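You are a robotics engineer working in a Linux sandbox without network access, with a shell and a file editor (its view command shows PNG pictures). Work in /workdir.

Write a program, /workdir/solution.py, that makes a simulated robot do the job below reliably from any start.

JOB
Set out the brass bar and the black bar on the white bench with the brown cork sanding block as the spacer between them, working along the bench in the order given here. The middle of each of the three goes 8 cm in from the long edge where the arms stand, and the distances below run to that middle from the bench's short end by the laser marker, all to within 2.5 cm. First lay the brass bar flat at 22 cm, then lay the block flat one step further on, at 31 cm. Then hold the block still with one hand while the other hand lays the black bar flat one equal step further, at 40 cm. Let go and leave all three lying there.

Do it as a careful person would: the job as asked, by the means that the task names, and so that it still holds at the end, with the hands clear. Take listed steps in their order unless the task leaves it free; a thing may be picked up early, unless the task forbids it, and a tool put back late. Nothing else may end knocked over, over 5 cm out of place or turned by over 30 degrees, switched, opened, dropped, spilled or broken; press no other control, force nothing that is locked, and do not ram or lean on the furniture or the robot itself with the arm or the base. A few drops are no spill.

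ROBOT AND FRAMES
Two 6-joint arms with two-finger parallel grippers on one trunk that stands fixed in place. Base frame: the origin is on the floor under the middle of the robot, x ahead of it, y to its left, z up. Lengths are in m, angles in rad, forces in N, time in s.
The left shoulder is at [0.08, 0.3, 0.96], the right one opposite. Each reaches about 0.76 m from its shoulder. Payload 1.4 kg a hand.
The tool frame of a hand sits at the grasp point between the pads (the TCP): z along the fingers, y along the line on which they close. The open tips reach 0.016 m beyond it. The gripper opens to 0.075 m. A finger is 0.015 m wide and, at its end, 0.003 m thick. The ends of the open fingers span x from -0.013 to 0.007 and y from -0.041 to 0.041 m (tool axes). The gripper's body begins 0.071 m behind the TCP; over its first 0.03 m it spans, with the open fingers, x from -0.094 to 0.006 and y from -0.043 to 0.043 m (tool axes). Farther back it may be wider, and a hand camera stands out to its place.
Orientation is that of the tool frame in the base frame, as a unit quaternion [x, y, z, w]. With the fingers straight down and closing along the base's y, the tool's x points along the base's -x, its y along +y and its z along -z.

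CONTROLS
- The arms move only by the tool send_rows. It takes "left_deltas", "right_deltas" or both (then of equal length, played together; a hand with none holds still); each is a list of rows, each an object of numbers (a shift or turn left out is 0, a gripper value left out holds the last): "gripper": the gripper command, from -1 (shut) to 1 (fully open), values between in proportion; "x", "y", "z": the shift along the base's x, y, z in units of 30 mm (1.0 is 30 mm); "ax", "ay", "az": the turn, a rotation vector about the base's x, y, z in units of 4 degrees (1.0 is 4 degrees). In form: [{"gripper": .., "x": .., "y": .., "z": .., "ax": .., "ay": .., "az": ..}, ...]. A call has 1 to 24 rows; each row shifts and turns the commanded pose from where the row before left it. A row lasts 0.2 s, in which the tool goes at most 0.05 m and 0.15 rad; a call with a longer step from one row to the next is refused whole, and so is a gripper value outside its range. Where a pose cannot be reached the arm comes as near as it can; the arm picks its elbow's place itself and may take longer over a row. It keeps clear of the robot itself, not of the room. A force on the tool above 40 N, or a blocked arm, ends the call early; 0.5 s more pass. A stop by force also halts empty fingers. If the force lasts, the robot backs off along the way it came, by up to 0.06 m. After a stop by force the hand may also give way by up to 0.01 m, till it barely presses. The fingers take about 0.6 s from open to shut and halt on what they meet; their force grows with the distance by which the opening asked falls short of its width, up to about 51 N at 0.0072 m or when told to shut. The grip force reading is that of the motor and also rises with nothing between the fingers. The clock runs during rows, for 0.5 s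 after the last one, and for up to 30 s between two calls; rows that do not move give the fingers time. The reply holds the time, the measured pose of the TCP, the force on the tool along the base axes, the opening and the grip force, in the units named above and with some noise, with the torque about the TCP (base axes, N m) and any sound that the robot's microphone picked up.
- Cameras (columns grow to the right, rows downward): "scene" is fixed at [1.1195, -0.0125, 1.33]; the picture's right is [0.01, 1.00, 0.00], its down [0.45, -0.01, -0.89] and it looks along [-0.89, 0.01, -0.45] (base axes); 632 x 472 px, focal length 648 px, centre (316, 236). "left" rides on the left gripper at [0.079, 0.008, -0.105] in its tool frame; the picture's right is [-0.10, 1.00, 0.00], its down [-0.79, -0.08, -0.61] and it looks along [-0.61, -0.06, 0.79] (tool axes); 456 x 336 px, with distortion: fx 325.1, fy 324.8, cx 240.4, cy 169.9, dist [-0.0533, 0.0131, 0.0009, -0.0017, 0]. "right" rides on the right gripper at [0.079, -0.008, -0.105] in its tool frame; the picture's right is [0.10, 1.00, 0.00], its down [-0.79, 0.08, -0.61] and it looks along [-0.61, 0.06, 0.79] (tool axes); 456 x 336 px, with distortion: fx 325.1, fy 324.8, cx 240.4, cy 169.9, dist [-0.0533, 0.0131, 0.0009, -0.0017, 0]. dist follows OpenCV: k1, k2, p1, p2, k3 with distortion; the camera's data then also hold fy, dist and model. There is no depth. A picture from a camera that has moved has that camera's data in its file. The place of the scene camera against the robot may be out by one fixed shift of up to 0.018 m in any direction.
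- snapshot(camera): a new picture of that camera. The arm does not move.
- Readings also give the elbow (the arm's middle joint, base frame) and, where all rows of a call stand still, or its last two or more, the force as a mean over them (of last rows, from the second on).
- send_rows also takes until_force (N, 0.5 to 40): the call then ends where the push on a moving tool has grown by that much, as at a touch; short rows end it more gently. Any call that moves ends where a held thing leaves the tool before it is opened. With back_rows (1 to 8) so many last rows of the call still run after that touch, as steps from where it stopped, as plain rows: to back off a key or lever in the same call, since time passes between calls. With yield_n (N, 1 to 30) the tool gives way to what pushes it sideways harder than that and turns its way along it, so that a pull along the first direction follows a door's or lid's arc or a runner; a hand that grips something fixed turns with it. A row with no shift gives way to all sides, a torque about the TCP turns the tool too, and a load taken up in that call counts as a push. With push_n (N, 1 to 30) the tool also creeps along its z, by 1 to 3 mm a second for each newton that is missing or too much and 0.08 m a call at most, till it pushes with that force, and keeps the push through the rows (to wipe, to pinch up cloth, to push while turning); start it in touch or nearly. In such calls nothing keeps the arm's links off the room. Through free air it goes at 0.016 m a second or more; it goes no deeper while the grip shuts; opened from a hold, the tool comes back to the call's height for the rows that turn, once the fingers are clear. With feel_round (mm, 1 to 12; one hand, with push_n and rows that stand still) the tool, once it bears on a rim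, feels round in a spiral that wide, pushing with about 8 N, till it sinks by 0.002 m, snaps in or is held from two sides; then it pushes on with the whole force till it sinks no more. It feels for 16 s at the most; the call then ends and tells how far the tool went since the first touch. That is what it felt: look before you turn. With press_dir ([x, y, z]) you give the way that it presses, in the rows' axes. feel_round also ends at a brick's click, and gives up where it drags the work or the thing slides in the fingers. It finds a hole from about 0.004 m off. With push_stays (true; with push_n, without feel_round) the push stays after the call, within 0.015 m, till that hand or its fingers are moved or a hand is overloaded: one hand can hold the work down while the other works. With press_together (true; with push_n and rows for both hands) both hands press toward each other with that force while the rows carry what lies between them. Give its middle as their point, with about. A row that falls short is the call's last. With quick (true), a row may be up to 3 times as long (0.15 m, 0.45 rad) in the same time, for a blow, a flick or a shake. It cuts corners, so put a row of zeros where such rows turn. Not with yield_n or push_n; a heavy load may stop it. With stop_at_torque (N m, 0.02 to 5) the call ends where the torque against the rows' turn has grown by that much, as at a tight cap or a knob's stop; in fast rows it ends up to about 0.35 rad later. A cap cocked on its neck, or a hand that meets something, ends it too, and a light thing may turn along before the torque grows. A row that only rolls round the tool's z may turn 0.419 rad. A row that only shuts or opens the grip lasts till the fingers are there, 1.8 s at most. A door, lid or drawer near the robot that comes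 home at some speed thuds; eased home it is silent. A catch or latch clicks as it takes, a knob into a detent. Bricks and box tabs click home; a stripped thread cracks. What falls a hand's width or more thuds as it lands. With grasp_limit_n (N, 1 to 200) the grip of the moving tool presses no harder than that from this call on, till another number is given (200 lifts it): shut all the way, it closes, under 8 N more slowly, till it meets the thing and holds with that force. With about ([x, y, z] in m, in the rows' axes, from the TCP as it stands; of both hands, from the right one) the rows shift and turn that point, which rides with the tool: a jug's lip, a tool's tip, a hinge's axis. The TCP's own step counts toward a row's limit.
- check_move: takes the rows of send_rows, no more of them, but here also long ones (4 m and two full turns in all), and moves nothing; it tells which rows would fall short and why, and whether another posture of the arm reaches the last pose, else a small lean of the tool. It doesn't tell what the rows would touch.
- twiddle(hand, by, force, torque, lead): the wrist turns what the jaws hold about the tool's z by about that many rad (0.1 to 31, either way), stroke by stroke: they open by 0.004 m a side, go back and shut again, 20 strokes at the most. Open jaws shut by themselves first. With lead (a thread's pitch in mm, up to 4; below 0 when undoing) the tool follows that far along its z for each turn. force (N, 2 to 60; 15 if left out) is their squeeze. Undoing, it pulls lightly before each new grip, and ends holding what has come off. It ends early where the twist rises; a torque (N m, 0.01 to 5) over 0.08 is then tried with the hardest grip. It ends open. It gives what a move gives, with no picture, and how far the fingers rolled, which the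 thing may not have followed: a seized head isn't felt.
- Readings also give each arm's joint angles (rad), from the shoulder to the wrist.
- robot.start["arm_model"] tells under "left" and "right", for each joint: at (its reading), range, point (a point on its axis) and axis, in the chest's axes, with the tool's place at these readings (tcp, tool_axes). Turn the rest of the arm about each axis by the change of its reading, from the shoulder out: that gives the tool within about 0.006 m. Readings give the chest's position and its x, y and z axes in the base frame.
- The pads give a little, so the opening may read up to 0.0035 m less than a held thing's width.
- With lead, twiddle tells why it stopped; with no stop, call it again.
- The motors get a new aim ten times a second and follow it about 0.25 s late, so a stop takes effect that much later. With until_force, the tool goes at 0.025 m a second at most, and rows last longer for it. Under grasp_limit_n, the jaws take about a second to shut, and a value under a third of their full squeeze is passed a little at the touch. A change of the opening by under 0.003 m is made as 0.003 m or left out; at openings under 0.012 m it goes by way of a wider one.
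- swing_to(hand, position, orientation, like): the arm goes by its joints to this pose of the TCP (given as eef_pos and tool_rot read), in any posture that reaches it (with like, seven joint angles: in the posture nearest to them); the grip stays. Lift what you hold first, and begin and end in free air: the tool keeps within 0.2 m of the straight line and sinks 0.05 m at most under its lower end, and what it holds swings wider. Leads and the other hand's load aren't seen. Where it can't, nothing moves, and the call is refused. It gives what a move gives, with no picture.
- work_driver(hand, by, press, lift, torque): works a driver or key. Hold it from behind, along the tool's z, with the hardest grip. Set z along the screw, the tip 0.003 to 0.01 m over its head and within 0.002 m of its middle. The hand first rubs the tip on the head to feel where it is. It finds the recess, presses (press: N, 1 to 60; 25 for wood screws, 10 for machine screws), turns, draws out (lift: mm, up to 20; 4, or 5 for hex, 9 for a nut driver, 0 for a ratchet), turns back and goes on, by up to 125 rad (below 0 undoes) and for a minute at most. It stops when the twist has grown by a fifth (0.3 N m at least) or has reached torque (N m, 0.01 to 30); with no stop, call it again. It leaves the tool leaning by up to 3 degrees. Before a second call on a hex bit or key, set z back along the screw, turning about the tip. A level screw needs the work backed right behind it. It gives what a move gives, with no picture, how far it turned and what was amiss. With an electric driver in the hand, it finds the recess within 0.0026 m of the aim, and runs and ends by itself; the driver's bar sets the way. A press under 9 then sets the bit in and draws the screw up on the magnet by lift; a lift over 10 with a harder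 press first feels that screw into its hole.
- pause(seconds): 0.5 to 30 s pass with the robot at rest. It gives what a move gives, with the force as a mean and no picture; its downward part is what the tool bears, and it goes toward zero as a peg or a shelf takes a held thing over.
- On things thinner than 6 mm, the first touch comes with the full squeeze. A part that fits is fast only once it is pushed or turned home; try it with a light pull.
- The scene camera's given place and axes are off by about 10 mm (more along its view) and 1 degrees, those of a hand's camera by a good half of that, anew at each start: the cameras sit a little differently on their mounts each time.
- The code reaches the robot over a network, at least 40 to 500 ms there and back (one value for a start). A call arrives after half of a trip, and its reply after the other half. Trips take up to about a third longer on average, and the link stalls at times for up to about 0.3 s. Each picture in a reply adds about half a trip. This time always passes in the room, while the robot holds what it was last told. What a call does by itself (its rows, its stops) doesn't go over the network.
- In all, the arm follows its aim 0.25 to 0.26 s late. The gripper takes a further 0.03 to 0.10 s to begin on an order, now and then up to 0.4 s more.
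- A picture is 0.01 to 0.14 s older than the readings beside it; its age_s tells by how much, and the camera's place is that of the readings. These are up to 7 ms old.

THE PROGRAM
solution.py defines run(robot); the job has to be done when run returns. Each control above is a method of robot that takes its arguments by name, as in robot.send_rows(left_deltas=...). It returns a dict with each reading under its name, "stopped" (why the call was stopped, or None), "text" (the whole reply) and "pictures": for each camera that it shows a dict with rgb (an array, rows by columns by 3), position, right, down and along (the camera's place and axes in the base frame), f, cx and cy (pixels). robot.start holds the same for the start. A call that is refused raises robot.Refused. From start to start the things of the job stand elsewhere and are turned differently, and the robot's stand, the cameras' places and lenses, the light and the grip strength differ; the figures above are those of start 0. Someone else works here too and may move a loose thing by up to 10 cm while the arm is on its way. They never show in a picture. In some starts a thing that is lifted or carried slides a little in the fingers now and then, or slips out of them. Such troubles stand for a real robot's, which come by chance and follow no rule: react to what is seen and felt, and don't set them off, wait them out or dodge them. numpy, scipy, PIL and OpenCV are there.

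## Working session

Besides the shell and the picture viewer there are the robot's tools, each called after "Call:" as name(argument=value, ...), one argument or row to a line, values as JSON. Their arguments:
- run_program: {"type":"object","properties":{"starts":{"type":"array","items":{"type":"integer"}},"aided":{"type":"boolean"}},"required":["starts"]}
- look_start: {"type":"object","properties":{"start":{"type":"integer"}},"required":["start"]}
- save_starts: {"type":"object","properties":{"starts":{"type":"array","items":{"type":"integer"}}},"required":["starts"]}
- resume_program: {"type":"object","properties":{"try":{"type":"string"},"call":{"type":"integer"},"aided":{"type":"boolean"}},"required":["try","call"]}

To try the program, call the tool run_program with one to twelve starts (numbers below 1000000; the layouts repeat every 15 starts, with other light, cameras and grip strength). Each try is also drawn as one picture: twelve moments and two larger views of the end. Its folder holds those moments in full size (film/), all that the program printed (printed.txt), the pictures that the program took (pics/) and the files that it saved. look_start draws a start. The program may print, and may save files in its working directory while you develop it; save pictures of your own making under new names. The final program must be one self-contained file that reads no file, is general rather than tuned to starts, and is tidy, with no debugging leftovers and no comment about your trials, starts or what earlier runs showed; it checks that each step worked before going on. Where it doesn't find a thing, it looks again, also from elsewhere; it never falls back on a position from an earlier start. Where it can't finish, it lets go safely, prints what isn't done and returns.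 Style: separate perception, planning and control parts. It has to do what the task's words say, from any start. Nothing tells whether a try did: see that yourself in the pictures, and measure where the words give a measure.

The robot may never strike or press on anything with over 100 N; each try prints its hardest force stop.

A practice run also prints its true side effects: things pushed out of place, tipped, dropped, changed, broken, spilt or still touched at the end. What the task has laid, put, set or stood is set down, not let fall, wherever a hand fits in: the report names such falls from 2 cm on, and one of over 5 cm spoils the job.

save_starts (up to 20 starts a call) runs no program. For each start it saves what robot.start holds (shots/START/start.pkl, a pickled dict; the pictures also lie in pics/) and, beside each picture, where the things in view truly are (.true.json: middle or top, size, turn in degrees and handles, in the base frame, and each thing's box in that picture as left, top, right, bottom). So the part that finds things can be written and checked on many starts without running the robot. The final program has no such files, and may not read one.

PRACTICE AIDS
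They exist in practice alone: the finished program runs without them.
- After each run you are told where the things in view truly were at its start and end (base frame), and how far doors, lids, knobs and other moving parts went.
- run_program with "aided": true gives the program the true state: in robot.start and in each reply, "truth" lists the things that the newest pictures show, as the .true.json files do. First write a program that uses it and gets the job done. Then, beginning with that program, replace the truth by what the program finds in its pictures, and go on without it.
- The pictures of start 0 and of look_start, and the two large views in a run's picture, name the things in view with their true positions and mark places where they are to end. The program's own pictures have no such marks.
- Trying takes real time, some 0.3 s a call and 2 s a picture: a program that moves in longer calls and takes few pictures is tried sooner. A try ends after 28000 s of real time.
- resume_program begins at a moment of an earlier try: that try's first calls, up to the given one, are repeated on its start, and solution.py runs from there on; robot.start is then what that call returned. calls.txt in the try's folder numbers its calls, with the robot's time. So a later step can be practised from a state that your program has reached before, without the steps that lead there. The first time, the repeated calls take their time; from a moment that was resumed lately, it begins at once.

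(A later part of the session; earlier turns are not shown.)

```bash
cd /workdir && cat src/50_job.py dev/harness.py dev/build.sh dev/showlog.py dev/lib.py
```

```text
# ======================================================================== the job

ORDER = (BRASS, BLOCK, BLACK)
GOOD_ENOUGH = 0.012
MOST_ATTEMPTS = 16


class Job:
    def __init__(self, robot):
        self.world = World(robot.start)
        self.plan = Planner(self.world)
        self.hands = Hands(robot, self.world)
        self.in_hand = {}
        self.laid = []
        for camera in HANDS:
            self.world._absorb_fingertips(Picture(camera, robot.start["pictures"][camera]), self.hands.opening(camera))
        self.world.absorb(Picture("scene", robot.start["pictures"]["scene"]), robot.start)

    def say(self, text):
        print(f"[{self.hands.reading['time_s']:5.1f} s] {text}")

    def where(self, name):
        from_edge, from_end = self.world.distances(self.world.place(name))
        return f"{100 * from_end:.1f} cm from the end and {100 * from_edge:.1f} cm from the edge"

    # ---- looking

    def look_from(self, hand, pose):
        if pose is None:
            return {}
        self.hands.travel(hand, pose, opening=FULL_OPENING)
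        return self.hands.look(hand)

    def rest(self, hand):
        pose = self.plan.rest_pose(hand)
        if np.linalg.norm(self.hands.pose(hand).p - pose.p) > 0.03:
            self.hands.travel(hand, pose)

    def survey(self):
        """Find the bench's corner, and learn each arm's errors, from views that have to agree."""
        world, plan = self.world, self.plan
        for hand in HANDS:
            self.rest(hand)
        self.hands.look("left")
        for shift in (0.0, -0.06, 0.08, -0.12):
            world.forget_bench()
            for from_edge, from_end, yaw in ((-0.03, 0.01, 0), (-0.04, 0.13, 25), (-0.01, 0.07, -15), (-0.02, 0.27, -10)):
                self.look_from("left", plan.overview_pose("left", from_edge, from_end + shift, yaw * DEG))
                if world.edges_seen[SHORT_END]:
                    shift = 0.0
            if min(world.edges_seen.values()) >= 2:
                break
        else:
            raise Setback("the bench's corner wasn't found")
        self.rest("left")
        for from_edge, from_end, yaw in ((-0.04, 0.55, 0), (-0.03, 0.43, 25)):
            self.look_from("right", plan.overview_pose("right", from_edge, from_end, yaw * DEG))
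        self.rest("right")
        self.hands.look("scene")

    def hands_for(self, name):
        """The free hands, the thing's own first."""
        return sorted((hand for hand in HANDS if hand not in self.in_hand), key=lambda hand: hand != OWN_HAND[name])

    def make_way_for(self, hand):
        for other in HANDS:
            if other != hand and other not in self.in_hand:
                self.rest(other)

    def look_at(self, name, hand, lean, place=None):
        """Bring the hand's camera to the thing, following it if it has moved; True once it is seen whole."""
        self.make_way_for(hand)
        for _ in range(3):
            place = self.world.place(name) if place is None else place
            seen = self.look_from(hand, self.plan.view_pose(hand, name, place, lean))
            moved = self.world.place(name) - place
            if seen.get(name) and np.linalg.norm(moved[:2]) < 0.02 and abs(half_turn(moved[2])) < 15 * DEG:
                return True
            if name not in seen:
                return False
            place = None
        return False

    def find(self, name, hand, lean):
        """See the thing from close by: where it is thought to be, else wherever it shows."""
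        world = self.world
        if name in world.known and self.look_at(name, hand, lean):
            return
        self.say(f"looking for the {name}")
        if self.in_hand:
            if self.hands.look("scene").get(name) and self.look_at(name, hand, lean):
                return
            raise Setback(f"the {name} isn't where it was")
        for searcher, pose in self.search_views(name):
            if pose is None:
                self.rest(hand)
                seen = self.hands.look("scene")
            else:
                self.make_way_for(searcher)
                seen = self.look_from(searcher, pose)
            if name in seen or name in world.hints:
                place = world.place(name) if name in seen else world.hints.pop(name)
                if self.look_at(name, hand, lean, place):
                    return
        raise Setback(f"the {name} wasn't found")

    def search_views(self, name):
        yield None, None
        stops = [("left", 0.06), ("left", 0.15), ("left", 0.24), ("left", 0.33),
                 ("right", 0.42), ("right", 0.51), ("right", 0.60), ("right", 0.69)]
        last = self.world.distances(self.world.place(name))[1] if name in self.world.known else FROM_END[name]
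        for from_edge in (0.02, 0.10, -0.05):
            for hand, from_end in sorted(stops, key=lambda stop: abs(stop[1] - last)):
                pose = self.plan.overview_pose(hand, from_edge, from_end, height=0.13)
                if pose is not None:
                    yield hand, pose

    # ---- handling

    def take(self, name, grasp):
        """From a view of the thing, close the fingers on it; returns the grasp as it turned out."""
        hands, plan, hand = self.hands, self.plan, grasp.hand
        planned = self.world.place(name)
        hands.move(hand, raised(plan.hover_pose(name, grasp, planned), 0.008), step=0.03)
        seen = hands.look(hand)
        place = self.world.place(name)
        if name not in seen or np.linalg.norm((place - planned)[:2]) > 0.015 or abs(half_turn(place[2] - planned[2])) > 8 * DEG:
            raise Setback(f"the {name} is no longer under the hand")
        place[2] = planned[2] + half_turn(place[2] - planned[2])
        hover, pick = plan.hover_pose(name, grasp, place), plan.grasp_pose(grasp, place)
        hands.move(hand, hover, step=0.01, opening=grasp.opening)
        hands.settle(hand, hover, across=0.0012 if name == BLOCK else 0.0025, otherwise=0.006)
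        left_over = hands.lower(hand, pick, beyond=0.0 if name == BLOCK else 0.012)
        if left_over > 0.008:
            raise Setback(f"the fingers met something {1000 * left_over:.0f} mm above the grip on the {name}")
        hands.shut(hand)
        if not hands.grips(hand, name):
            found = hands.opening(hand)
            hands.open(hand, grasp.opening)
            raise Setback(f"the fingers closed to {1000 * found:.0f} mm and missed the {name}")
        self.in_hand[hand] = name
        tool = hands.pose(hand).p
        return grasp._replace(along=(tool - [*place[:2], 0.0]) @ heading(place[2]), height=tool[2] - self.world.z)

    def carry(self, name, grasp, path):
        """Follow the path with the thing in the hand, checking the grip after each leg."""
        hands, hand = self.hands, grasp.hand
        self.world.held.add(name)
        try:
            for pose in path:
                hands.move(hand, pose, step=0.02)
                if abs(hands.pose(hand).p[2] - pose.p[2]) > 0.005:
                    hands.move(hand, pose, step=0.02)
                if not hands.grips(hand, name):
                    break
            else:
                hands.settle(hand, path[-1], across=0.003, otherwise=0.005)
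        except Setback:
            if hands.grips(hand, name):
                raise
        if not hands.grips(hand, name):
            self.release(hand)
            raise Setback(f"the {name} slipped out of the fingers")

    def set_down(self, hand, pose):
        """Lower what the hand holds until the bench bears it, and let go."""
        self.hands.lower(hand, pose, beyond=0.012)
        self.release(hand)

    def release(self, hand):
        name = self.in_hand.pop(hand)
        self.hands.open(hand, RELEASE_OPENING[name])
        tool = self.hands.pose(hand)
        if name in self.world.held:
            across = tool.R[:, 1]
            self.world.let_go(name, np.r_[tool.p[:2], np.arctan2(-across[0], across[1])])
        self.hands.move(hand, raised(tool, SIZE[name][2] + 0.012), step=0.012)

    def transfer(self, name, target):
        """Pick the thing up and lay it at the target; returns the hand that did so."""
        hands, plan = self.hands, self.plan
        holder = plan.hand_at("left", hands.pose("left"), SIZE[BLOCK][1]) if self.in_hand else None
        grasp = plan.grasp(name, target, self.hands_for(name), holder)
        hand = grasp.hand if grasp else self.hands_for(name)[0]
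        self.find(name, hand, grasp.lean if grasp else BEST_LEAN[name] * DEG)
        hands.look("scene")
        grasp = plan.grasp(name, target, [hand], holder)
        if grasp is None or plan.in_the_way(name, target):
            raise Setback(f"no clear way to take the {name} where it goes")
        grasp = self.take(name, grasp)
        pick, lay = hands.pose(hand), plan.laying_pose(grasp, target)
        if holder is None:
            path = plan.carry_path(name, grasp, pick, lay)
        else:
            beside = plan.laying_pose(grasp, self.world.on_bench(FROM_EDGE, FROM_END[BLACK] + 0.04))
            lay = plan.swayed(lay, hand)
            path = plan.carry_path(name, grasp, pick, plan.swayed(beside, hand)) + [raised(lay, 0.016)]
        self.carry(name, grasp, path)
        self.set_down(hand, lay)
        self.world.let_go(name, target)
        if holder is not None:
            hands.move(hand, raised(plan.swayed(beside, hand), 0.045), step=0.02)
        return hand

    def park(self, name):
        self.say(f"moving the {name} out of the way")
        for place in self.plan.parking_places(name)[:12]:
            if self.plan.grasp(name, place, self.hands_for(name)):
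                self.transfer(name, place)
                return
        raise Setback(f"no free place for the {name}")

    def hold_block(self):
        self.find(BLOCK, "left", 20 * DEG)
        grasp = self.plan.holding_grasp()
        if grasp is None or self.world.miss(BLOCK) > TOLERANCE - 0.007:
            raise Setback("the block isn't where it can be held")
        self.take(BLOCK, grasp)
        self.hands.press("left", 0.004)
        self.say("holding the block")

    def lay(self, name):
        """One step of the job, with a look at the result; raises Setback unless the thing lies right."""
        world, plan = self.world, self.plan
        for other in plan.in_the_way(name, world.goal(name)):
            self.park(other)
        if name == BLACK:
            self.find(BLACK, "right", BEST_LEAN[BLACK] * DEG)
            hold = plan.holding_grasp()
            holder = hold and plan.hand_at("left", plan.grasp_pose(hold, world.place(BLOCK)), SIZE[BLOCK][1])
            if hold and not plan.grasp(BLACK, world.goal(BLACK), ["right"], holder):
                self.park(BLACK)
            self.hold_block()
        hand = self.transfer(name, world.goal(name))
        if name == BLACK:
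            still_held = self.hands.grips("left", BLOCK)
            self.rest("right")
            self.release("left")
            if not still_held:
                raise Setback("the block wasn't held throughout")
        self.find(name, hand, 20 * DEG)
        self.say(f"the {name} lies {self.where(name)}")
        if world.miss(name) > GOOD_ENOUGH:
            raise Setback(f"the {name} is {1000 * world.miss(name):.0f} mm off")
        self.laid.append(name)

    def free_hands(self):
        """Set down whatever a hand still holds, right where it is, and take both hands clear."""
        for hand in ("right", "left"):
            if hand in self.in_hand:
                name, tool = self.in_hand[hand], self.hands.pose(hand)
                if name in self.world.held:
                    self.set_down(hand, raised(tool, self.world.z + TIP_REACH - tool.p[2]))
                else:
                    self.release(hand)
            self.rest(hand)

    def check_row(self):
        """Look at the row; the first thing that is no longer in place undoes the steps from it on."""
        seen = self.hands.look("scene")
        for index, name in enumerate(list(self.laid)):
            if not seen.get(name) or self.world.miss(name) > GOOD_ENOUGH:
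                self.find(name, OWN_HAND[name], 20 * DEG)
            if self.world.miss(name) > TOLERANCE - 0.007:
                self.say(f"the {name} has been moved to {self.where(name)}")
                del self.laid[index:]
                return

    def work(self):
        surveyed = False
        for _ in range(MOST_ATTEMPTS):
            try:
                if not surveyed:
                    self.survey()
                    surveyed = True
                if len(self.laid) < len(ORDER):
                    self.lay(ORDER[len(self.laid)])
                self.free_hands()
                self.check_row()
                if len(self.laid) == len(ORDER):
                    return
            except Setback as setback:
                self.say(setback)
                self.free_hands()
                self.hands.look("scene")


def run(robot):
    job = Job(robot)
    try:
        job.work()
    except (Setback, robot.Refused) as trouble:
        job.say(f"giving up: {trouble}")
    job.free_hands()
    for name in ORDER:
        job.say(f"{name}: {job.where(name)}" if name in job.laid else f"NOT DONE: the {name} isn't laid")


# ---------------- dev harness
import pickle as _pk
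_run=run
class _Spy:
    def __init__(s,r): s._r=r;s.start=r.start;s.Refused=r.Refused;s.log=[('start',{},dict(r.start))];s.txt=open('trace.txt','w');s.last=r.start
    def __getattr__(s,name):
        def f(**k):
            o=getattr(s._r,name)(**k)
            s.log.append((name,k,{a:(dict((c,dict(p)) for c,p in b.items()) if a=='pictures' else b) for a,b in dict(o).items()}))
            import inspect
            who='/'.join(fr.function for fr in inspect.stack(0)[1:6][::-1] if fr.function not in('_send',))
            if name=='send_rows':
                h='left' if 'left_deltas' in k else 'right';rows=k[h+'_deltas']
                d=np.array([sum(r.get(a,0) for r in rows) for a in 'xyz'])*30
                m=(np.array(o[h+'_eef_pos'])-s.last[h+'_eef_pos'])*1000
                t=_JOB[0].world.tool(o,h)
                print(len(s.log)-1,o['time_s'],who,h,'n',len(rows),'cmd',d.round(1),'got',m.round(1),'true',(t.p*1000).round(1),'lean %.0f'%(np.arccos(-t.R[2,2])/DEG),'F',o[h+'_wrist_force'],'w',o[h+'_gripper_width'],o[h+'_finger_force'],k.get('until_force',''),(o['stopped'] or '')[:90],file=s.txt,flush=True)
                s.last=o
            else: print(len(s.log)-1,who,k,file=s.txt,flush=True)
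            return o
        return f
_JOB=[]
def run(robot):
    np.set_printoptions(suppress=True)
    spy=_Spy(robot)
    i0=Job.__init__
    def init(self,r):_JOB.append(self);i0(self,r)
    Job.__init__=init
    l0=Hands.look
    TN={'brass bar':BRASS,'sanding block':BLOCK,'black aluminium bar':BLACK}
    def look(self,c):
        seen=l0(self,c);W=self.world
        T={TN[t['name']]:np.r_[t['centre'][:2],half_turn((t['yaw']+(0 if t['name']=='sanding block' else 90))*DEG)] for t in spy.log[-1][2].get('truth',[]) if t['name'] in TN}
        print('      seen',(W.x[W.at['bench']]*[1000,1000,57.3,1000]).round(1),list(W.edges_seen.values()),' | '.join(f"{n[:5]}{int(seen[n])} {(W.place(n)*[1000,1000,57.3]).round()} e{((W.place(n)-T[n])*[1000,1000,57.3]).round() if n in T else ''}" for n in seen),'hints',list(W.hints),file=spy.txt,flush=True)
        return seen
    Hands.look=look
    s0=Job.say
    def say(self,t):s0(self,t);print('>>>',t,file=spy.txt,flush=True)
    Job.say=say
    try:_run(spy)
    finally:_pk.dump(spy.log,open('log.pkl','wb'))
#!/bin/bash
cd /workdir
if [ "$1" = final ]; then cat src/*.py > solution.py; else cat src/*.py dev/harness.py > solution.py; fi
python3 -m py_compile solution.py && rm -rf __pycache__
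import sys;sys.path.insert(0,'dev')
from mont import *
def shots(run):
    L=pickle.load(open(f'runs/{run}/log.pkl','rb'));out=[];last=None
    for i,(n,k,o) in enumerate(L):
        if 'left_eef_pos' in o:last=o
        for c,p in o.get('pictures',{}).items(): out.append((i,c,p,last,o.get('truth')))
    return out
if __name__=='__main__':
    ims=[]
    for i,c,p,l,t in shots(sys.argv[1]):
        if c in sys.argv[2] and i>0:
            im=p['rgb'][:,:,::-1].copy();cv2.putText(im,f'{i}{c}',(5,25),0,0.8,(0,0,255),2);ims.append(im)
    cv2.imwrite('dev/v.png',mont(ims,int(sys.argv[3]) if len(sys.argv)>3 else 4,float(sys.argv[4]) if len(sys.argv)>4 else 1))
import sys,glob,pickle,json,time
sys.path.insert(0,'/workdir/dev')
from showlog import shots
from mont import mont
src=''.join(open(f).read() for f in sorted(glob.glob('/workdir/src/*.py')))
exec(compile(src,'src','exec'))
np.set_printoptions(precision=3,suppress=True,linewidth=170)
TN={'brass bar':BRASS,'sanding block':BLOCK,'black aluminium bar':BLACK}
def truth_places(things):
    return {TN[t['name']]:np.r_[t['centre'][:2],half_turn((t['yaw']+(0 if t['name']=='sanding block' else 90))*DEG)] for t in things if t['name'] in TN}
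def redistort(P,ideal):
    return P.pixels(Pose(np.zeros(3),np.eye(3)),np.column_stack([ideal/P.f,np.ones(len(ideal))]))
```

```bash
cd /workdir && ls runs/006_start1 && cat runs/006_start1/printed.txt && cut -c1-260 runs/006_start1/trace.txt | sed -n 1,110p
```

```text
calls.txt
film
film.png
log.pkl
pics
printed.txt
solution.py
trace.txt
[ 53.8 s] the brass bar lies 21.9 cm from the end and 7.5 cm from the edge
[ 70.2 s] the fingers met something 10 mm above the grip on the cork block
[ 87.7 s] the fingers met something 15 mm above the grip on the cork block
[105.0 s] the fingers met something 10 mm above the grip on the cork block
[119.1 s] the fingers met something 16 mm above the grip on the cork block
[132.4 s] the fingers met something 25 mm above the grip on the cork block
[145.8 s] the fingers met something 30 mm above the grip on the cork block
[161.3 s] the fingers met something 12 mm above the grip on the cork block
[174.6 s] the fingers met something 33 mm above the grip on the cork block
[191.3 s] the fingers met something 29 mm above the grip on the cork block
[205.0 s] the fingers met something 35 mm above the grip on the cork block
[236.3 s] the cork block lies 30.8 cm from the end and 7.6 cm from the edge
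[243.2 s] moving the black bar out of the way
[278.3 s] the cork block is no longer under the hand
[293.8 s] the cork block is no longer under the hand
[309.3 s] the cork block is no longer under the hand
[324.7 s] the cork block is no longer under the hand
[328.0 s] brass bar: 22.0 cm from the end and 7.3 cm from the edge
[328.0 s] cork block: 30.8 cm from the end and 7.5 cm from the edge
[328.0 s] NOT DONE: the black bar isn't laid
1 1.9 survey/rest/travel/move left n 4 cmd [-0.1  0.1 59.5] got [-1.8  0.3 54.3] true [304.4 300.6 939.4] lean 1 F [2.3, 0.1, -1.6] w 0.075 0.0  
2 3.2 survey/rest/travel/move left n 3 cmd [-4.4 -0.5 60.2] got [-3.  -0.1 59.3] true [301.4 300.5 998.7] lean 5 F [-0.1, 0.9, -2.8] w 0.075 0.0  
3 4.6 survey/rest/travel/move right n 4 cmd [-0.1 -0.  60.1] got [-1.   0.  56.6] true [ 305.9 -300.9  941.1] lean 0 F [-0.4, -0.1, -2.6] w 0.075 0.0  
4 5.8 survey/rest/travel/move right n 3 cmd [-5.9  0.9 58.5] got [-4.7  0.4 56.1] true [ 301.2 -300.5  997.2] lean 5 F [0.4, 0.3, -2.2] w 0.075 0.0  
5 run/work/survey/look/look {'camera': 'left'}
      seen [347.2 338.7  -0.1 874.3] [1, 1] brass1 [560. 242.  -0.] e[-2.  3. -0.] hints []
6 7.2 survey/look_from/travel/move left n 2 cmd [19.6 28.9 -5.1] got [17.8 26.7 -0.2] true [315.3 326.7 999. ] lean 1 F [-2.2, -1.0, -1.5] w 0.075 0.0  
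7 work/survey/look_from/look/look {'camera': 'left'}
      seen [346.8 340.   -0.  871.8] [1, 1] brass1 [563. 242.  -0.] e[ 1.  3. -0.] hints ['black bar']
8 9.6 survey/look_from/travel/move left n 5 cmd [  -8.4 -117.1   -8.7] got [  -6.8 -114.5   -7.7] true [308.2 212.8 992.8] lean 0 F [-0.2, 2.1, 0.3] w 0.075 0.1  
9 work/survey/look_from/look/look {'camera': 'left'}
      seen [346.8 339.7   0.1 871.1] [2, 2] brass1 [564. 242.   0.] e[2. 3. 0.] hints ['black bar']
10 12.2 survey/look_from/travel/move left n 8 cmd [30.4 56.6 -2.3] got [28.3 53.8 -0.8] true [334.6 267.1 992.5] lean 0 F [-6.5, -0.2, -3.3] w 0.075 0.0  
11 work/survey/look_from/look/look {'camera': 'left'}
      seen [347.2 338.4   0.4 871.7] [3, 2] brass1 [565. 242.   0.] e[3. 3. 0.] | cork 1 [581. 129.   0.] e[3. 3. 0.] hints ['black bar']
12 14.7 survey/look_from/travel/move left n 8 cmd [  -6.9 -199.6   -2.1] got [  -5.6 -197.1    0. ] true [330.6  70.9 993.8] lean 0 F [-4.1, 4.2, -3.5] w 0.075 0.1  
13 work/survey/look_from/look/look {'camera': 'left'}
      seen [347.1 337.7   0.5 871.8] [4, 2] cork 0 [581. 128.   0.] e[3. 2. 0.] hints ['black bar']
14 17.5 survey/rest/travel/move left n 10 cmd [-29.9 232.4   5.9] got [-27.3 230.9   0.4] true [302.4 298.8 991.2] lean 4 F [3.0, 0.1, 1.5] w 0.075 0.1  
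15 18.9 survey/look_from/travel/move right n 4 cmd [ 9.8 88.  -5.9] got [ 9.7 88.4 -0.4] true [ 311.5 -212.2  997.3] lean 1 F [-4.8, -2.9, -2.8] w 0.075 0.1  
16 work/survey/look_from/look/look {'camera': 'right'}
      seen [347.2 337.6   0.4 871.6] [5, 2]  hints ['black bar']
17 20.7 survey/look_from/travel/move right n 5 cmd [  8.4 119.5  -5.7] got [  7.8 118.9  -4.5] true [319.7 -93.2 992.8] lean 0 F [-6.8, -4.9, -3.6] w 0.075 0.0  
18 work/survey/look_from/look/look {'camera': 'right'}
      seen [347.2 338.7   0.4 871.3] [6, 2] cork 0 [581. 129.   0.] e[3. 3. 0.] | black1 [534. -76.   0.] e[3. 1. 0.] hints ['black bar']
19 23.5 survey/rest/travel/move right n 9 cmd [ -17.6 -204.2    3. ] got [ -18.2 -203.4    0.3] true [ 299.4 -299.2  993.5] lean 4 F [-0.3, 0.8, -1.2] w 0.075 0.0  
20 run/work/survey/look/look {'camera': 'scene'}
      seen [347.4 339.2   0.4 871.6] [7, 3] brass1 [564. 243.   0.] e[2. 4. 0.] | cork 1 [581. 129.   0.] e[3. 3. 0.] | black1 [533. -76.   0.] e[2. 1. 0.] hints ['black bar']
21 26.4 look_at/look_from/travel/move left n 9 cmd [216.6 -60.5 -37.6] got [211.4 -58.  -34.5] true [513.9 245.1 955.4] lean 30 F [-7.4, 3.2, -0.9] w 0.075 0.1  
22 find/look_at/look_from/look/look {'camera': 'left'}
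      seen [348.4 339.6   0.3 871.2] [7, 4] brass1 [565. 243.   0.] e[3. 4. 0.] | cork 0 [581. 130.   0.] e[3. 4. 0.] hints ['black bar']
23 work/lay/transfer/look/look {'camera': 'scene'}
      seen [348.5 339.7   0.3 871.2] [8, 5] brass1 [565. 243.   0.] e[3. 4. 0.] | cork 1 [581. 130.   0.] e[3. 4. 0.] | black1 [533. -76.   0.] e[2. 1. 0.] hints ['black bar']
24 28.5 lay/transfer/take/move left n 3 cmd [ 43.4  -5.8 -35.2] got [ 46.3  -6.  -34.3] true [562.5 243.2 920.7] lean 30 F [-10.8, 2.5, -3.5] w 0.075 0.2  
25 lay/transfer/take/look/look {'camera': 'left'}
      seen [348.7 339.6   0.2 871.4] [8, 5] brass1 [565. 243.   1.] e[3. 4. 1.] hints ['black bar']
26 29.8 lay/transfer/take/move left n 2 cmd [-2.8  0.4 -7.8] got [ 0.5 -0.1 -4.2] true [562.9 242.8 915.5] lean 30 F [5.5, -0.6, 1.6] w 0.04 0.0  
27 32.0 lay/transfer/take/lower left n 8 cmd [ -3.3   0.5 -39.5] got [ -4.5  -0.2 -23.7] true [558.4 242.5 891.9] lean 30 F [4.1, 0.0, 1.1] w 0.04 0.0 7.0 stopped in row 8 (left hand): the force on the tool changed by as much as was asked; the c
28 33.4 lay/transfer/take/lower left n 4 cmd [  1.2   0.7 -15.8] got [ 2.   1.1 -1.2] true [560.4 243.7 890.6] lean 30 F [-0.4, -0.7, 6.3] w 0.04 0.2 9.0 
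29 34.6 lay/transfer/take/lower left n 3 cmd [ -0.8  -0.4 -14.6] got [-0.1 -0.4 -1. ] true [560.4 243.3 889.6] lean 31 F [0.2, -0.4, 11.5] w 0.04 0.5 11.0 
30 36.1 lay/transfer/take/lower left n 3 cmd [ -0.7   0.  -13.6] got [-1.5  1.   1.6] true [558.8 244.2 891.2] lean 31 F [0.7, 0.0, 1.2] w 0.04 0.2 11.0 stopped in row 3 (left hand): the force on the tool changed by as much as was asked; the c
31 37.5 lay/transfer/take/shut left n 2 cmd [0 0 0] got [1.5 0.1 0.1] true [560.4 244.4 891.3] lean 31 F [3.2, -0.8, 1.2] w 0.0116 55.7  
32 38.9 lay/transfer/carry/move left n 2 cmd [ 0.1  0.1 21.8] got [-4.1  0.9  8.2] true [556.2 245.2 899.6] lean 29 F [-8.2, 0.5, -2.5] w 0.0116 55.0  
33 39.9 lay/transfer/carry/move left n 2 cmd [ 4.2 -0.8 13.6] got [ 4.3 -2.3 12.7] true [560.5 243.  912.2] lean 31 F [4.6, -1.4, -1.7] w 0.0116 54.8  
34 41.9 lay/transfer/carry/move left n 7 cmd [-66.9 -41.5   0.9] got [-63.  -39.    7.7] true [498.  203.1 919.9] lean 31 F [2.7, -0.6, -2.3] w 0.0116 54.7  
35 42.7 lay/transfer/carry/move left n 1 cmd [-3.9 -2.5 -6.8] got [-4.6 -1.4 -6.4] true [493.4 201.7 913.5] lean 31 F [5.8, -1.6, -0.2] w 0.0116 55.0  
36 45.1 lay/transfer/carry/move left n 9 cmd [-69.6 -81.6  -0.3] got [-67.4 -84.   -0.8] true [426.9 117.4 912.6] lean 31 F [3.5, -0.9, -1.4] w 0.0116 55.2  
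37 47.2 lay/transfer/set_down/lower left n 7 cmd [ -2.2   2.5 -33.5] got [ -1.1   1.1 -20.6] true [425.8 118.5 891.9] lean 31 F [1.2, -0.9, 4.1] w 0.0116 55.5 7.0 
38 48.6 lay/transfer/set_down/lower left n 3 cmd [ -1.1   1.4 -12.9] got [-2.8  2.7  1.3] true [422.9 121.1 893.3] lean 30 F [-0.2, -1.1, 0.4] w 0.0116 55.2 9.0 stopped in row 3 (left hand): the force on the tool changed by as much as was asked; the c
39 49.8 transfer/set_down/release/open left n 2 cmd [0 0 0] got [ 0.  -1.1 -0.9] true [422.9 120.  892.4] lean 30 F [-2.8, 2.2, -1.6] w 0.0296 0.1  
40 51.0 transfer/set_down/release/move left n 3 cmd [ 0.1  0.1 17.8] got [ 0.5 -0.3 12.1] true [423.4 119.8 904.6] lean 29 F [-1.0, 1.1, -2.0] w 0.0296 0.1  
41 52.2 look_at/look_from/travel/move left n 3 cmd [-5.2  0.  36.6] got [-4.1  1.2 34. ] true [419.2 120.9 938.6] lean 29 F [1.3, 0.7, -1.7] w 0.0296 0.0  
42 53.8 look_at/look_from/travel/move left n 2 cmd [-20.9  -1.   19.2] got [-22.6  -1.1  28.3] true [396.3 119.5 967.8] lean 21 F [-4.7, 3.0, -2.4] w 0.0748 0.1  
43 find/look_at/look_from/look/look {'camera': 'left'}
      seen [348.7 338.7   0.3 871.7] [8, 5] brass1 [425. 120.  -0.] e[ 2.  2. -0.] | cork 1 [581. 129.   0.] e[3. 3. 0.] | black1 [534. -76.   0.] e[3. 1. 0.] hints ['black bar']
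>>> the brass bar lies 21.9 cm from the end and 7.5 cm from the edge
44 56.5 free_hands/rest/travel/move left n 9 cmd [-94.  186.3  28.1] got [-88.8 184.3  24. ] true [305.  298.4 992.4] lean 5 F [3.1, -1.3, 1.2] w 0.0748 0.1  
45 run/work/check_row/look/look {'camera': 'scene'}
      seen [349.2 339.2   0.3 871.5] [9, 6] brass1 [424. 120.  -0.] e[ 1.  2. -0.] | cork 1 [582. 130.   0.] e[4. 4. 0.] | black1 [534. -75.   0.] e[3. 2. 0.] hints ['black bar']
46 59.8 look_at/look_from/travel/move left n 11 cmd [ 205.1 -173.9   -3.8] got [ 199.8 -170.8    2. ] true [506.8 132.3 991.7] lean 30 F [-5.5, 2.7, -3.1] w 0.0748 0.0  
47 find/look_at/look_from/look/look {'camera': 'left'}
      seen [349.1 339.    0.3 871.5] [9, 6] cork 1 [581. 130.   0.] e[3. 4. 0.] hints ['black bar']
48 work/lay/transfer/look/look {'camera': 'scene'}
      seen [349.3 339.1   0.3 871.7] [10, 7] brass1 [424. 120.  -0.] e[ 1.  2. -0.] | cork 1 [582. 130.   0.] e[4. 4. 0.] | black1 [534. -75.   0.] e[3. 2. 0.] hints ['black bar']
49 62.1 lay/transfer/take/move left n 5 cmd [ 72.7  -5.2 -54.7] got [ 75.   -8.4 -52.3] true [584.  126.8 938.6] lean 31 F [-13.3, 5.9, -3.9] w 0.0748 0.0  
50 lay/transfer/take/look/look {'camera': 'left'}
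      seen [349.1 338.6   0.3 871.7] [10, 7] cork 0 [581. 130.   1.] e[3. 4. 1.] hints ['black bar']
51 63.4 lay/transfer/take/move left n 2 cmd [ -2.9   5.  -10. ] got [ -3.    2.5 -15.2] true [581.2 127.5 923.2] lean 29 F [2.5, -1.4, 0.2] w 0.0748 0.1  
52 64.2 transfer/take/settle/move left n 1 cmd [0.1 2.5 5.2] got [-0.1  3.4 -1.8] true [581.1 130.9 921.4] lean 29 F [11.3, -5.6, 2.7] w 0.0748 0.0  
53 65.0 transfer/take/settle/move left n 1 cmd [ 0.2 -0.9  7. ] got [-0.2  0.   4.8] true [580.9 130.9 926.2] lean 30 F [-0.6, 0.1, -2.1] w 0.0748 0.1  
54 66.0 lay/transfer/take/lower left n 7 cmd [  0.5  -1.  -30.8] got [ 0.8 -0.2 -1.7] true [581.7 130.7 924.5] lean 30 F [10.7, -5.3, 2.4] w 0.0748 0.1 7.0 stopped in row 2 (left hand): the force on the tool changed by as much as was asked; the c
55 67.0 lay/transfer/take/lower left n 6 cmd [ -0.3  -0.8 -29.1] got [-2.   0.2 -9.6] true [579.6 130.9 914.9] lean 30 F [-2.2, 1.1, -1.6] w 0.0748 0.0 9.0 stopped in row 2 (left hand): the force on the tool changed by as much as was asked; the c
56 68.1 lay/transfer/take/lower left n 4 cmd [  1.7  -1.  -19.5] got [ 0.1  0.1 -5. ] true [579.7 131.  909.9] lean 30 F [-3.0, 1.3, -1.7] w 0.0748 0.1 11.0 stopped in row 2 (left hand): the force on the tool changed by as much as was asked; the c
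57 69.0 lay/transfer/take/lower left n 3 cmd [  1.6  -1.1 -14.5] got [ 0.8 -0.9 -2.2] true [580.5 130.1 907.7] lean 30 F [-4.3, 2.0, -2.1] w 0.0748 0.0 11.0 stopped in row 2 (left hand): the force on the tool changed by as much as was asked; the c
58 70.2 lay/transfer/take/lower left n 3 cmd [  0.8  -0.2 -12.3] got [ 1.8  0.6 -2.3] true [582.3 130.7 905.3] lean 30 F [0.4, 0.7, -0.6] w 0.0748 0.0 11.0 stopped in row 3 (left hand): the force on the tool changed by as much as was asked; the c
>>> the fingers met something 10 mm above the grip on the cork block
59 71.4 free_hands/rest/travel/move left n 3 cmd [-5.6  0.2 36.2] got [-7.3  1.4 25.2] true [575.1 132.  930.6] lean 30 F [-0.7, 1.1, -2.0] w 0.0748 0.0  
60 74.6 free_hands/rest/travel/move left n 13 cmd [-273.   174.6   63.2] got [-267.8  173.1   73.3] true [ 305.1  298.8 1006.5] lean 7 F [2.4, -1.6, 2.0] w 0.0748 0.0  
61 run/run/work/look/look {'camera': 'scene'}
      seen [349.2 338.8   0.3 871.6] [11, 8] brass1 [424. 120.   0.] e[1. 2. 0.] | cork 1 [581. 130.   1.] e[3. 4. 1.] | black1 [535. -75.   0.] e[4. 2. 0.] hints ['black bar']
62 77.8 look_at/look_from/travel/move left n 11 cmd [ 204.5 -174.6  -18. ] got [ 200.1 -171.7  -12.8] true [507.4 132.1 991.2] lean 30 F [-6.2, 3.7, -3.3] w 0.0748 0.1  
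63 find/look_at/look_from/look/look {'camera': 'left'}
      seen [349.1 338.7   0.3 871.6] [11, 8] cork 1 [581. 130.   1.] e[3. 4. 1.] hints ['black bar']
64 work/lay/transfer/look/look {'camera': 'scene'}
      seen [349.2 338.8   0.3 871.5] [12, 9] brass1 [424. 120.   0.] e[1. 2. 0.] | cork 1 [581. 130.   1.] e[3. 4. 1.] | black1 [534. -74.   0.] e[3. 3. 0.] hints ['black bar']
65 80.0 lay/transfer/take/move left n 5 cmd [ 73.9  -5.  -54.3] got [ 75.1  -8.8 -50.5] true [582.7 126.3 939.9] lean 31 F [-9.6, 3.0, -2.0] w 0.0748 0.1  
66 lay/transfer/take/look/look {'camera': 'left'}
      seen [349.1 338.6   0.4 871.5] [12, 9] cork 0 [581. 130.   1.] e[3. 4. 1.] hints ['black bar']
67 81.5 lay/transfer/take/move left n 3 cmd [ -1.3   5.1 -11.8] got [ -2.3   4.9 -18.6] true [580.3 129.9 921.4] lean 29 F [-6.7, 2.0, -1.1] w 0.0748 0.0  
68 82.3 transfer/take/settle/move left n 1 cmd [1.  0.2 6.8] got [-0.1  0.3  5.3] true [580.2 130.1 926.7] lean 29 F [-7.9, 2.6, -2.6] w 0.0748 0.1  
69 83.3 lay/transfer/take/lower left n 7 cmd [  1.3  -0.1 -31.5] got [ 0.  -0.8 -3.4] true [580.2 129.4 923.3] lean 29 F [-1.1, -0.3, -1.2] w 0.0748 0.0 7.0 stopped in row 2 (left hand): the force on the tool changed by as much as was asked; the c
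70 84.4 lay/transfer/take/lower left n 6 cmd [  1.3   0.7 -28.1] got [ 0.1  0.2 -5.1] true [580.3 129.6 918.2] lean 29 F [10.5, -4.0, 2.5] w 0.0748 0.1 9.0 stopped in row 2 (left hand): the force on the tool changed by as much as was asked; the c
71 85.5 lay/transfer/take/lower left n 5 cmd [  1.2   0.5 -23. ] got [ 1.6  0.4 -2.6] true [581.9 130.  915.6] lean 30 F [-3.1, 1.1, -0.9] w 0.0748 0.1 11.0 stopped in row 2 (left hand): the force on the tool changed by as much as was asked; the c
72 86.6 lay/transfer/take/lower left n 5 cmd [ -0.4   0.1 -20.4] got [-0.6  0.4 -2.1] true [581.2 130.4 913.4] lean 30 F [0.7, -0.2, -0.3] w 0.0748 0.1 11.0 stopped in row 2 (left hand): the force on the tool changed by as much as was asked; the c
73 87.7 lay/transfer/take/lower left n 4 cmd [  0.2  -0.3 -18.3] got [ 0.   0.4 -3.2] true [581.2 130.8 910.2] lean 30 F [5.3, -2.9, 0.5] w 0.0748 0.2 11.0 stopped in row 2 (left hand): the force on the tool changed by as much as was asked; the c
>>> the fingers met something 15 mm above the grip on the cork block
74 88.7 free_hands/rest/travel/move left n 2 cmd [-4.7  0.2 31. ] got [-3.9  1.4 25.8] true [577.4 132.1 936.1] lean 30 F [-2.5, 0.6, -2.5] w 0.0748 0.1  
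75 92.0 free_hands/rest/travel/move left n 13 cmd [-275.1  174.7   57.5] got [-272.2  174.    65.1] true [ 302.8  299.6 1003.8] lean 6 F [4.2, -1.4, 2.0] w 0.0748 0.1  
76 run/run/work/look/look {'camera': 'scene'}
      seen [349.2 338.7   0.3 871.4] [13, 10] brass1 [423. 120.   0.] e[0. 2. 0.] | cork 1 [581. 130.   1.] e[3. 4. 1.] | black1 [535. -74.   0.] e[4. 3. 0.] hints ['black bar']
77 95.2 look_at/look_from/travel/move left n 11 cmd [ 206.6 -175.5  -15.5] got [ 202.5 -173.4  -15.9] true [507.7 131.3 985.4] lean 30 F [-7.4, 4.6, -3.1] w 0.0748 0.0  
78 find/look_at/look_from/look/look {'camera': 'left'}
      seen [349.1 338.7   0.4 871.4] [13, 10] cork 1 [581. 130.   1.] e[3. 4. 1.] hints ['black bar']
79 work/lay/transfer/look/look {'camera': 'scene'}
      seen [349.2 338.8   0.3 871.4] [14, 11] brass1 [423. 120.   0.] e[0. 2. 0.] | cork 1 [581. 130.   1.] e[3. 4. 1.] | black1 [535. -74.   0.] e[4. 3. 0.] hints ['black bar']
80 97.7 lay/transfer/take/move left n 5 cmd [ 73.3  -4.  -48.8] got [ 73.6  -7.8 -43.1] true [581.9 126.3 941.7] lean 31 F [3.7, -1.0, 2.2] w 0.0748 0.0  
81 lay/transfer/take/look/look {'camera': 'left'}
      seen [349.1 338.6   0.4 871.4] [14, 11] cork 0 [581. 130.   1.] e[3. 4. 1.] hints ['black bar']
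82 99.1 lay/transfer/take/move left n 3 cmd [ -0.1   5.2 -13.8] got [  0.9   3.9 -12.8] true [582.4 128.9 929. ] lean 30 F [-2.4, 0.0, -0.1] w 0.0748 0.1  
83 99.9 transfer/take/settle/move left n 1 cmd [-1.   1.3 -1. ] got [-0.7  2.5 -3.3] true [581.7 131.4 925.7] lean 30 F [6.0, -3.5, 2.6] w 0.0748 0.0  
```

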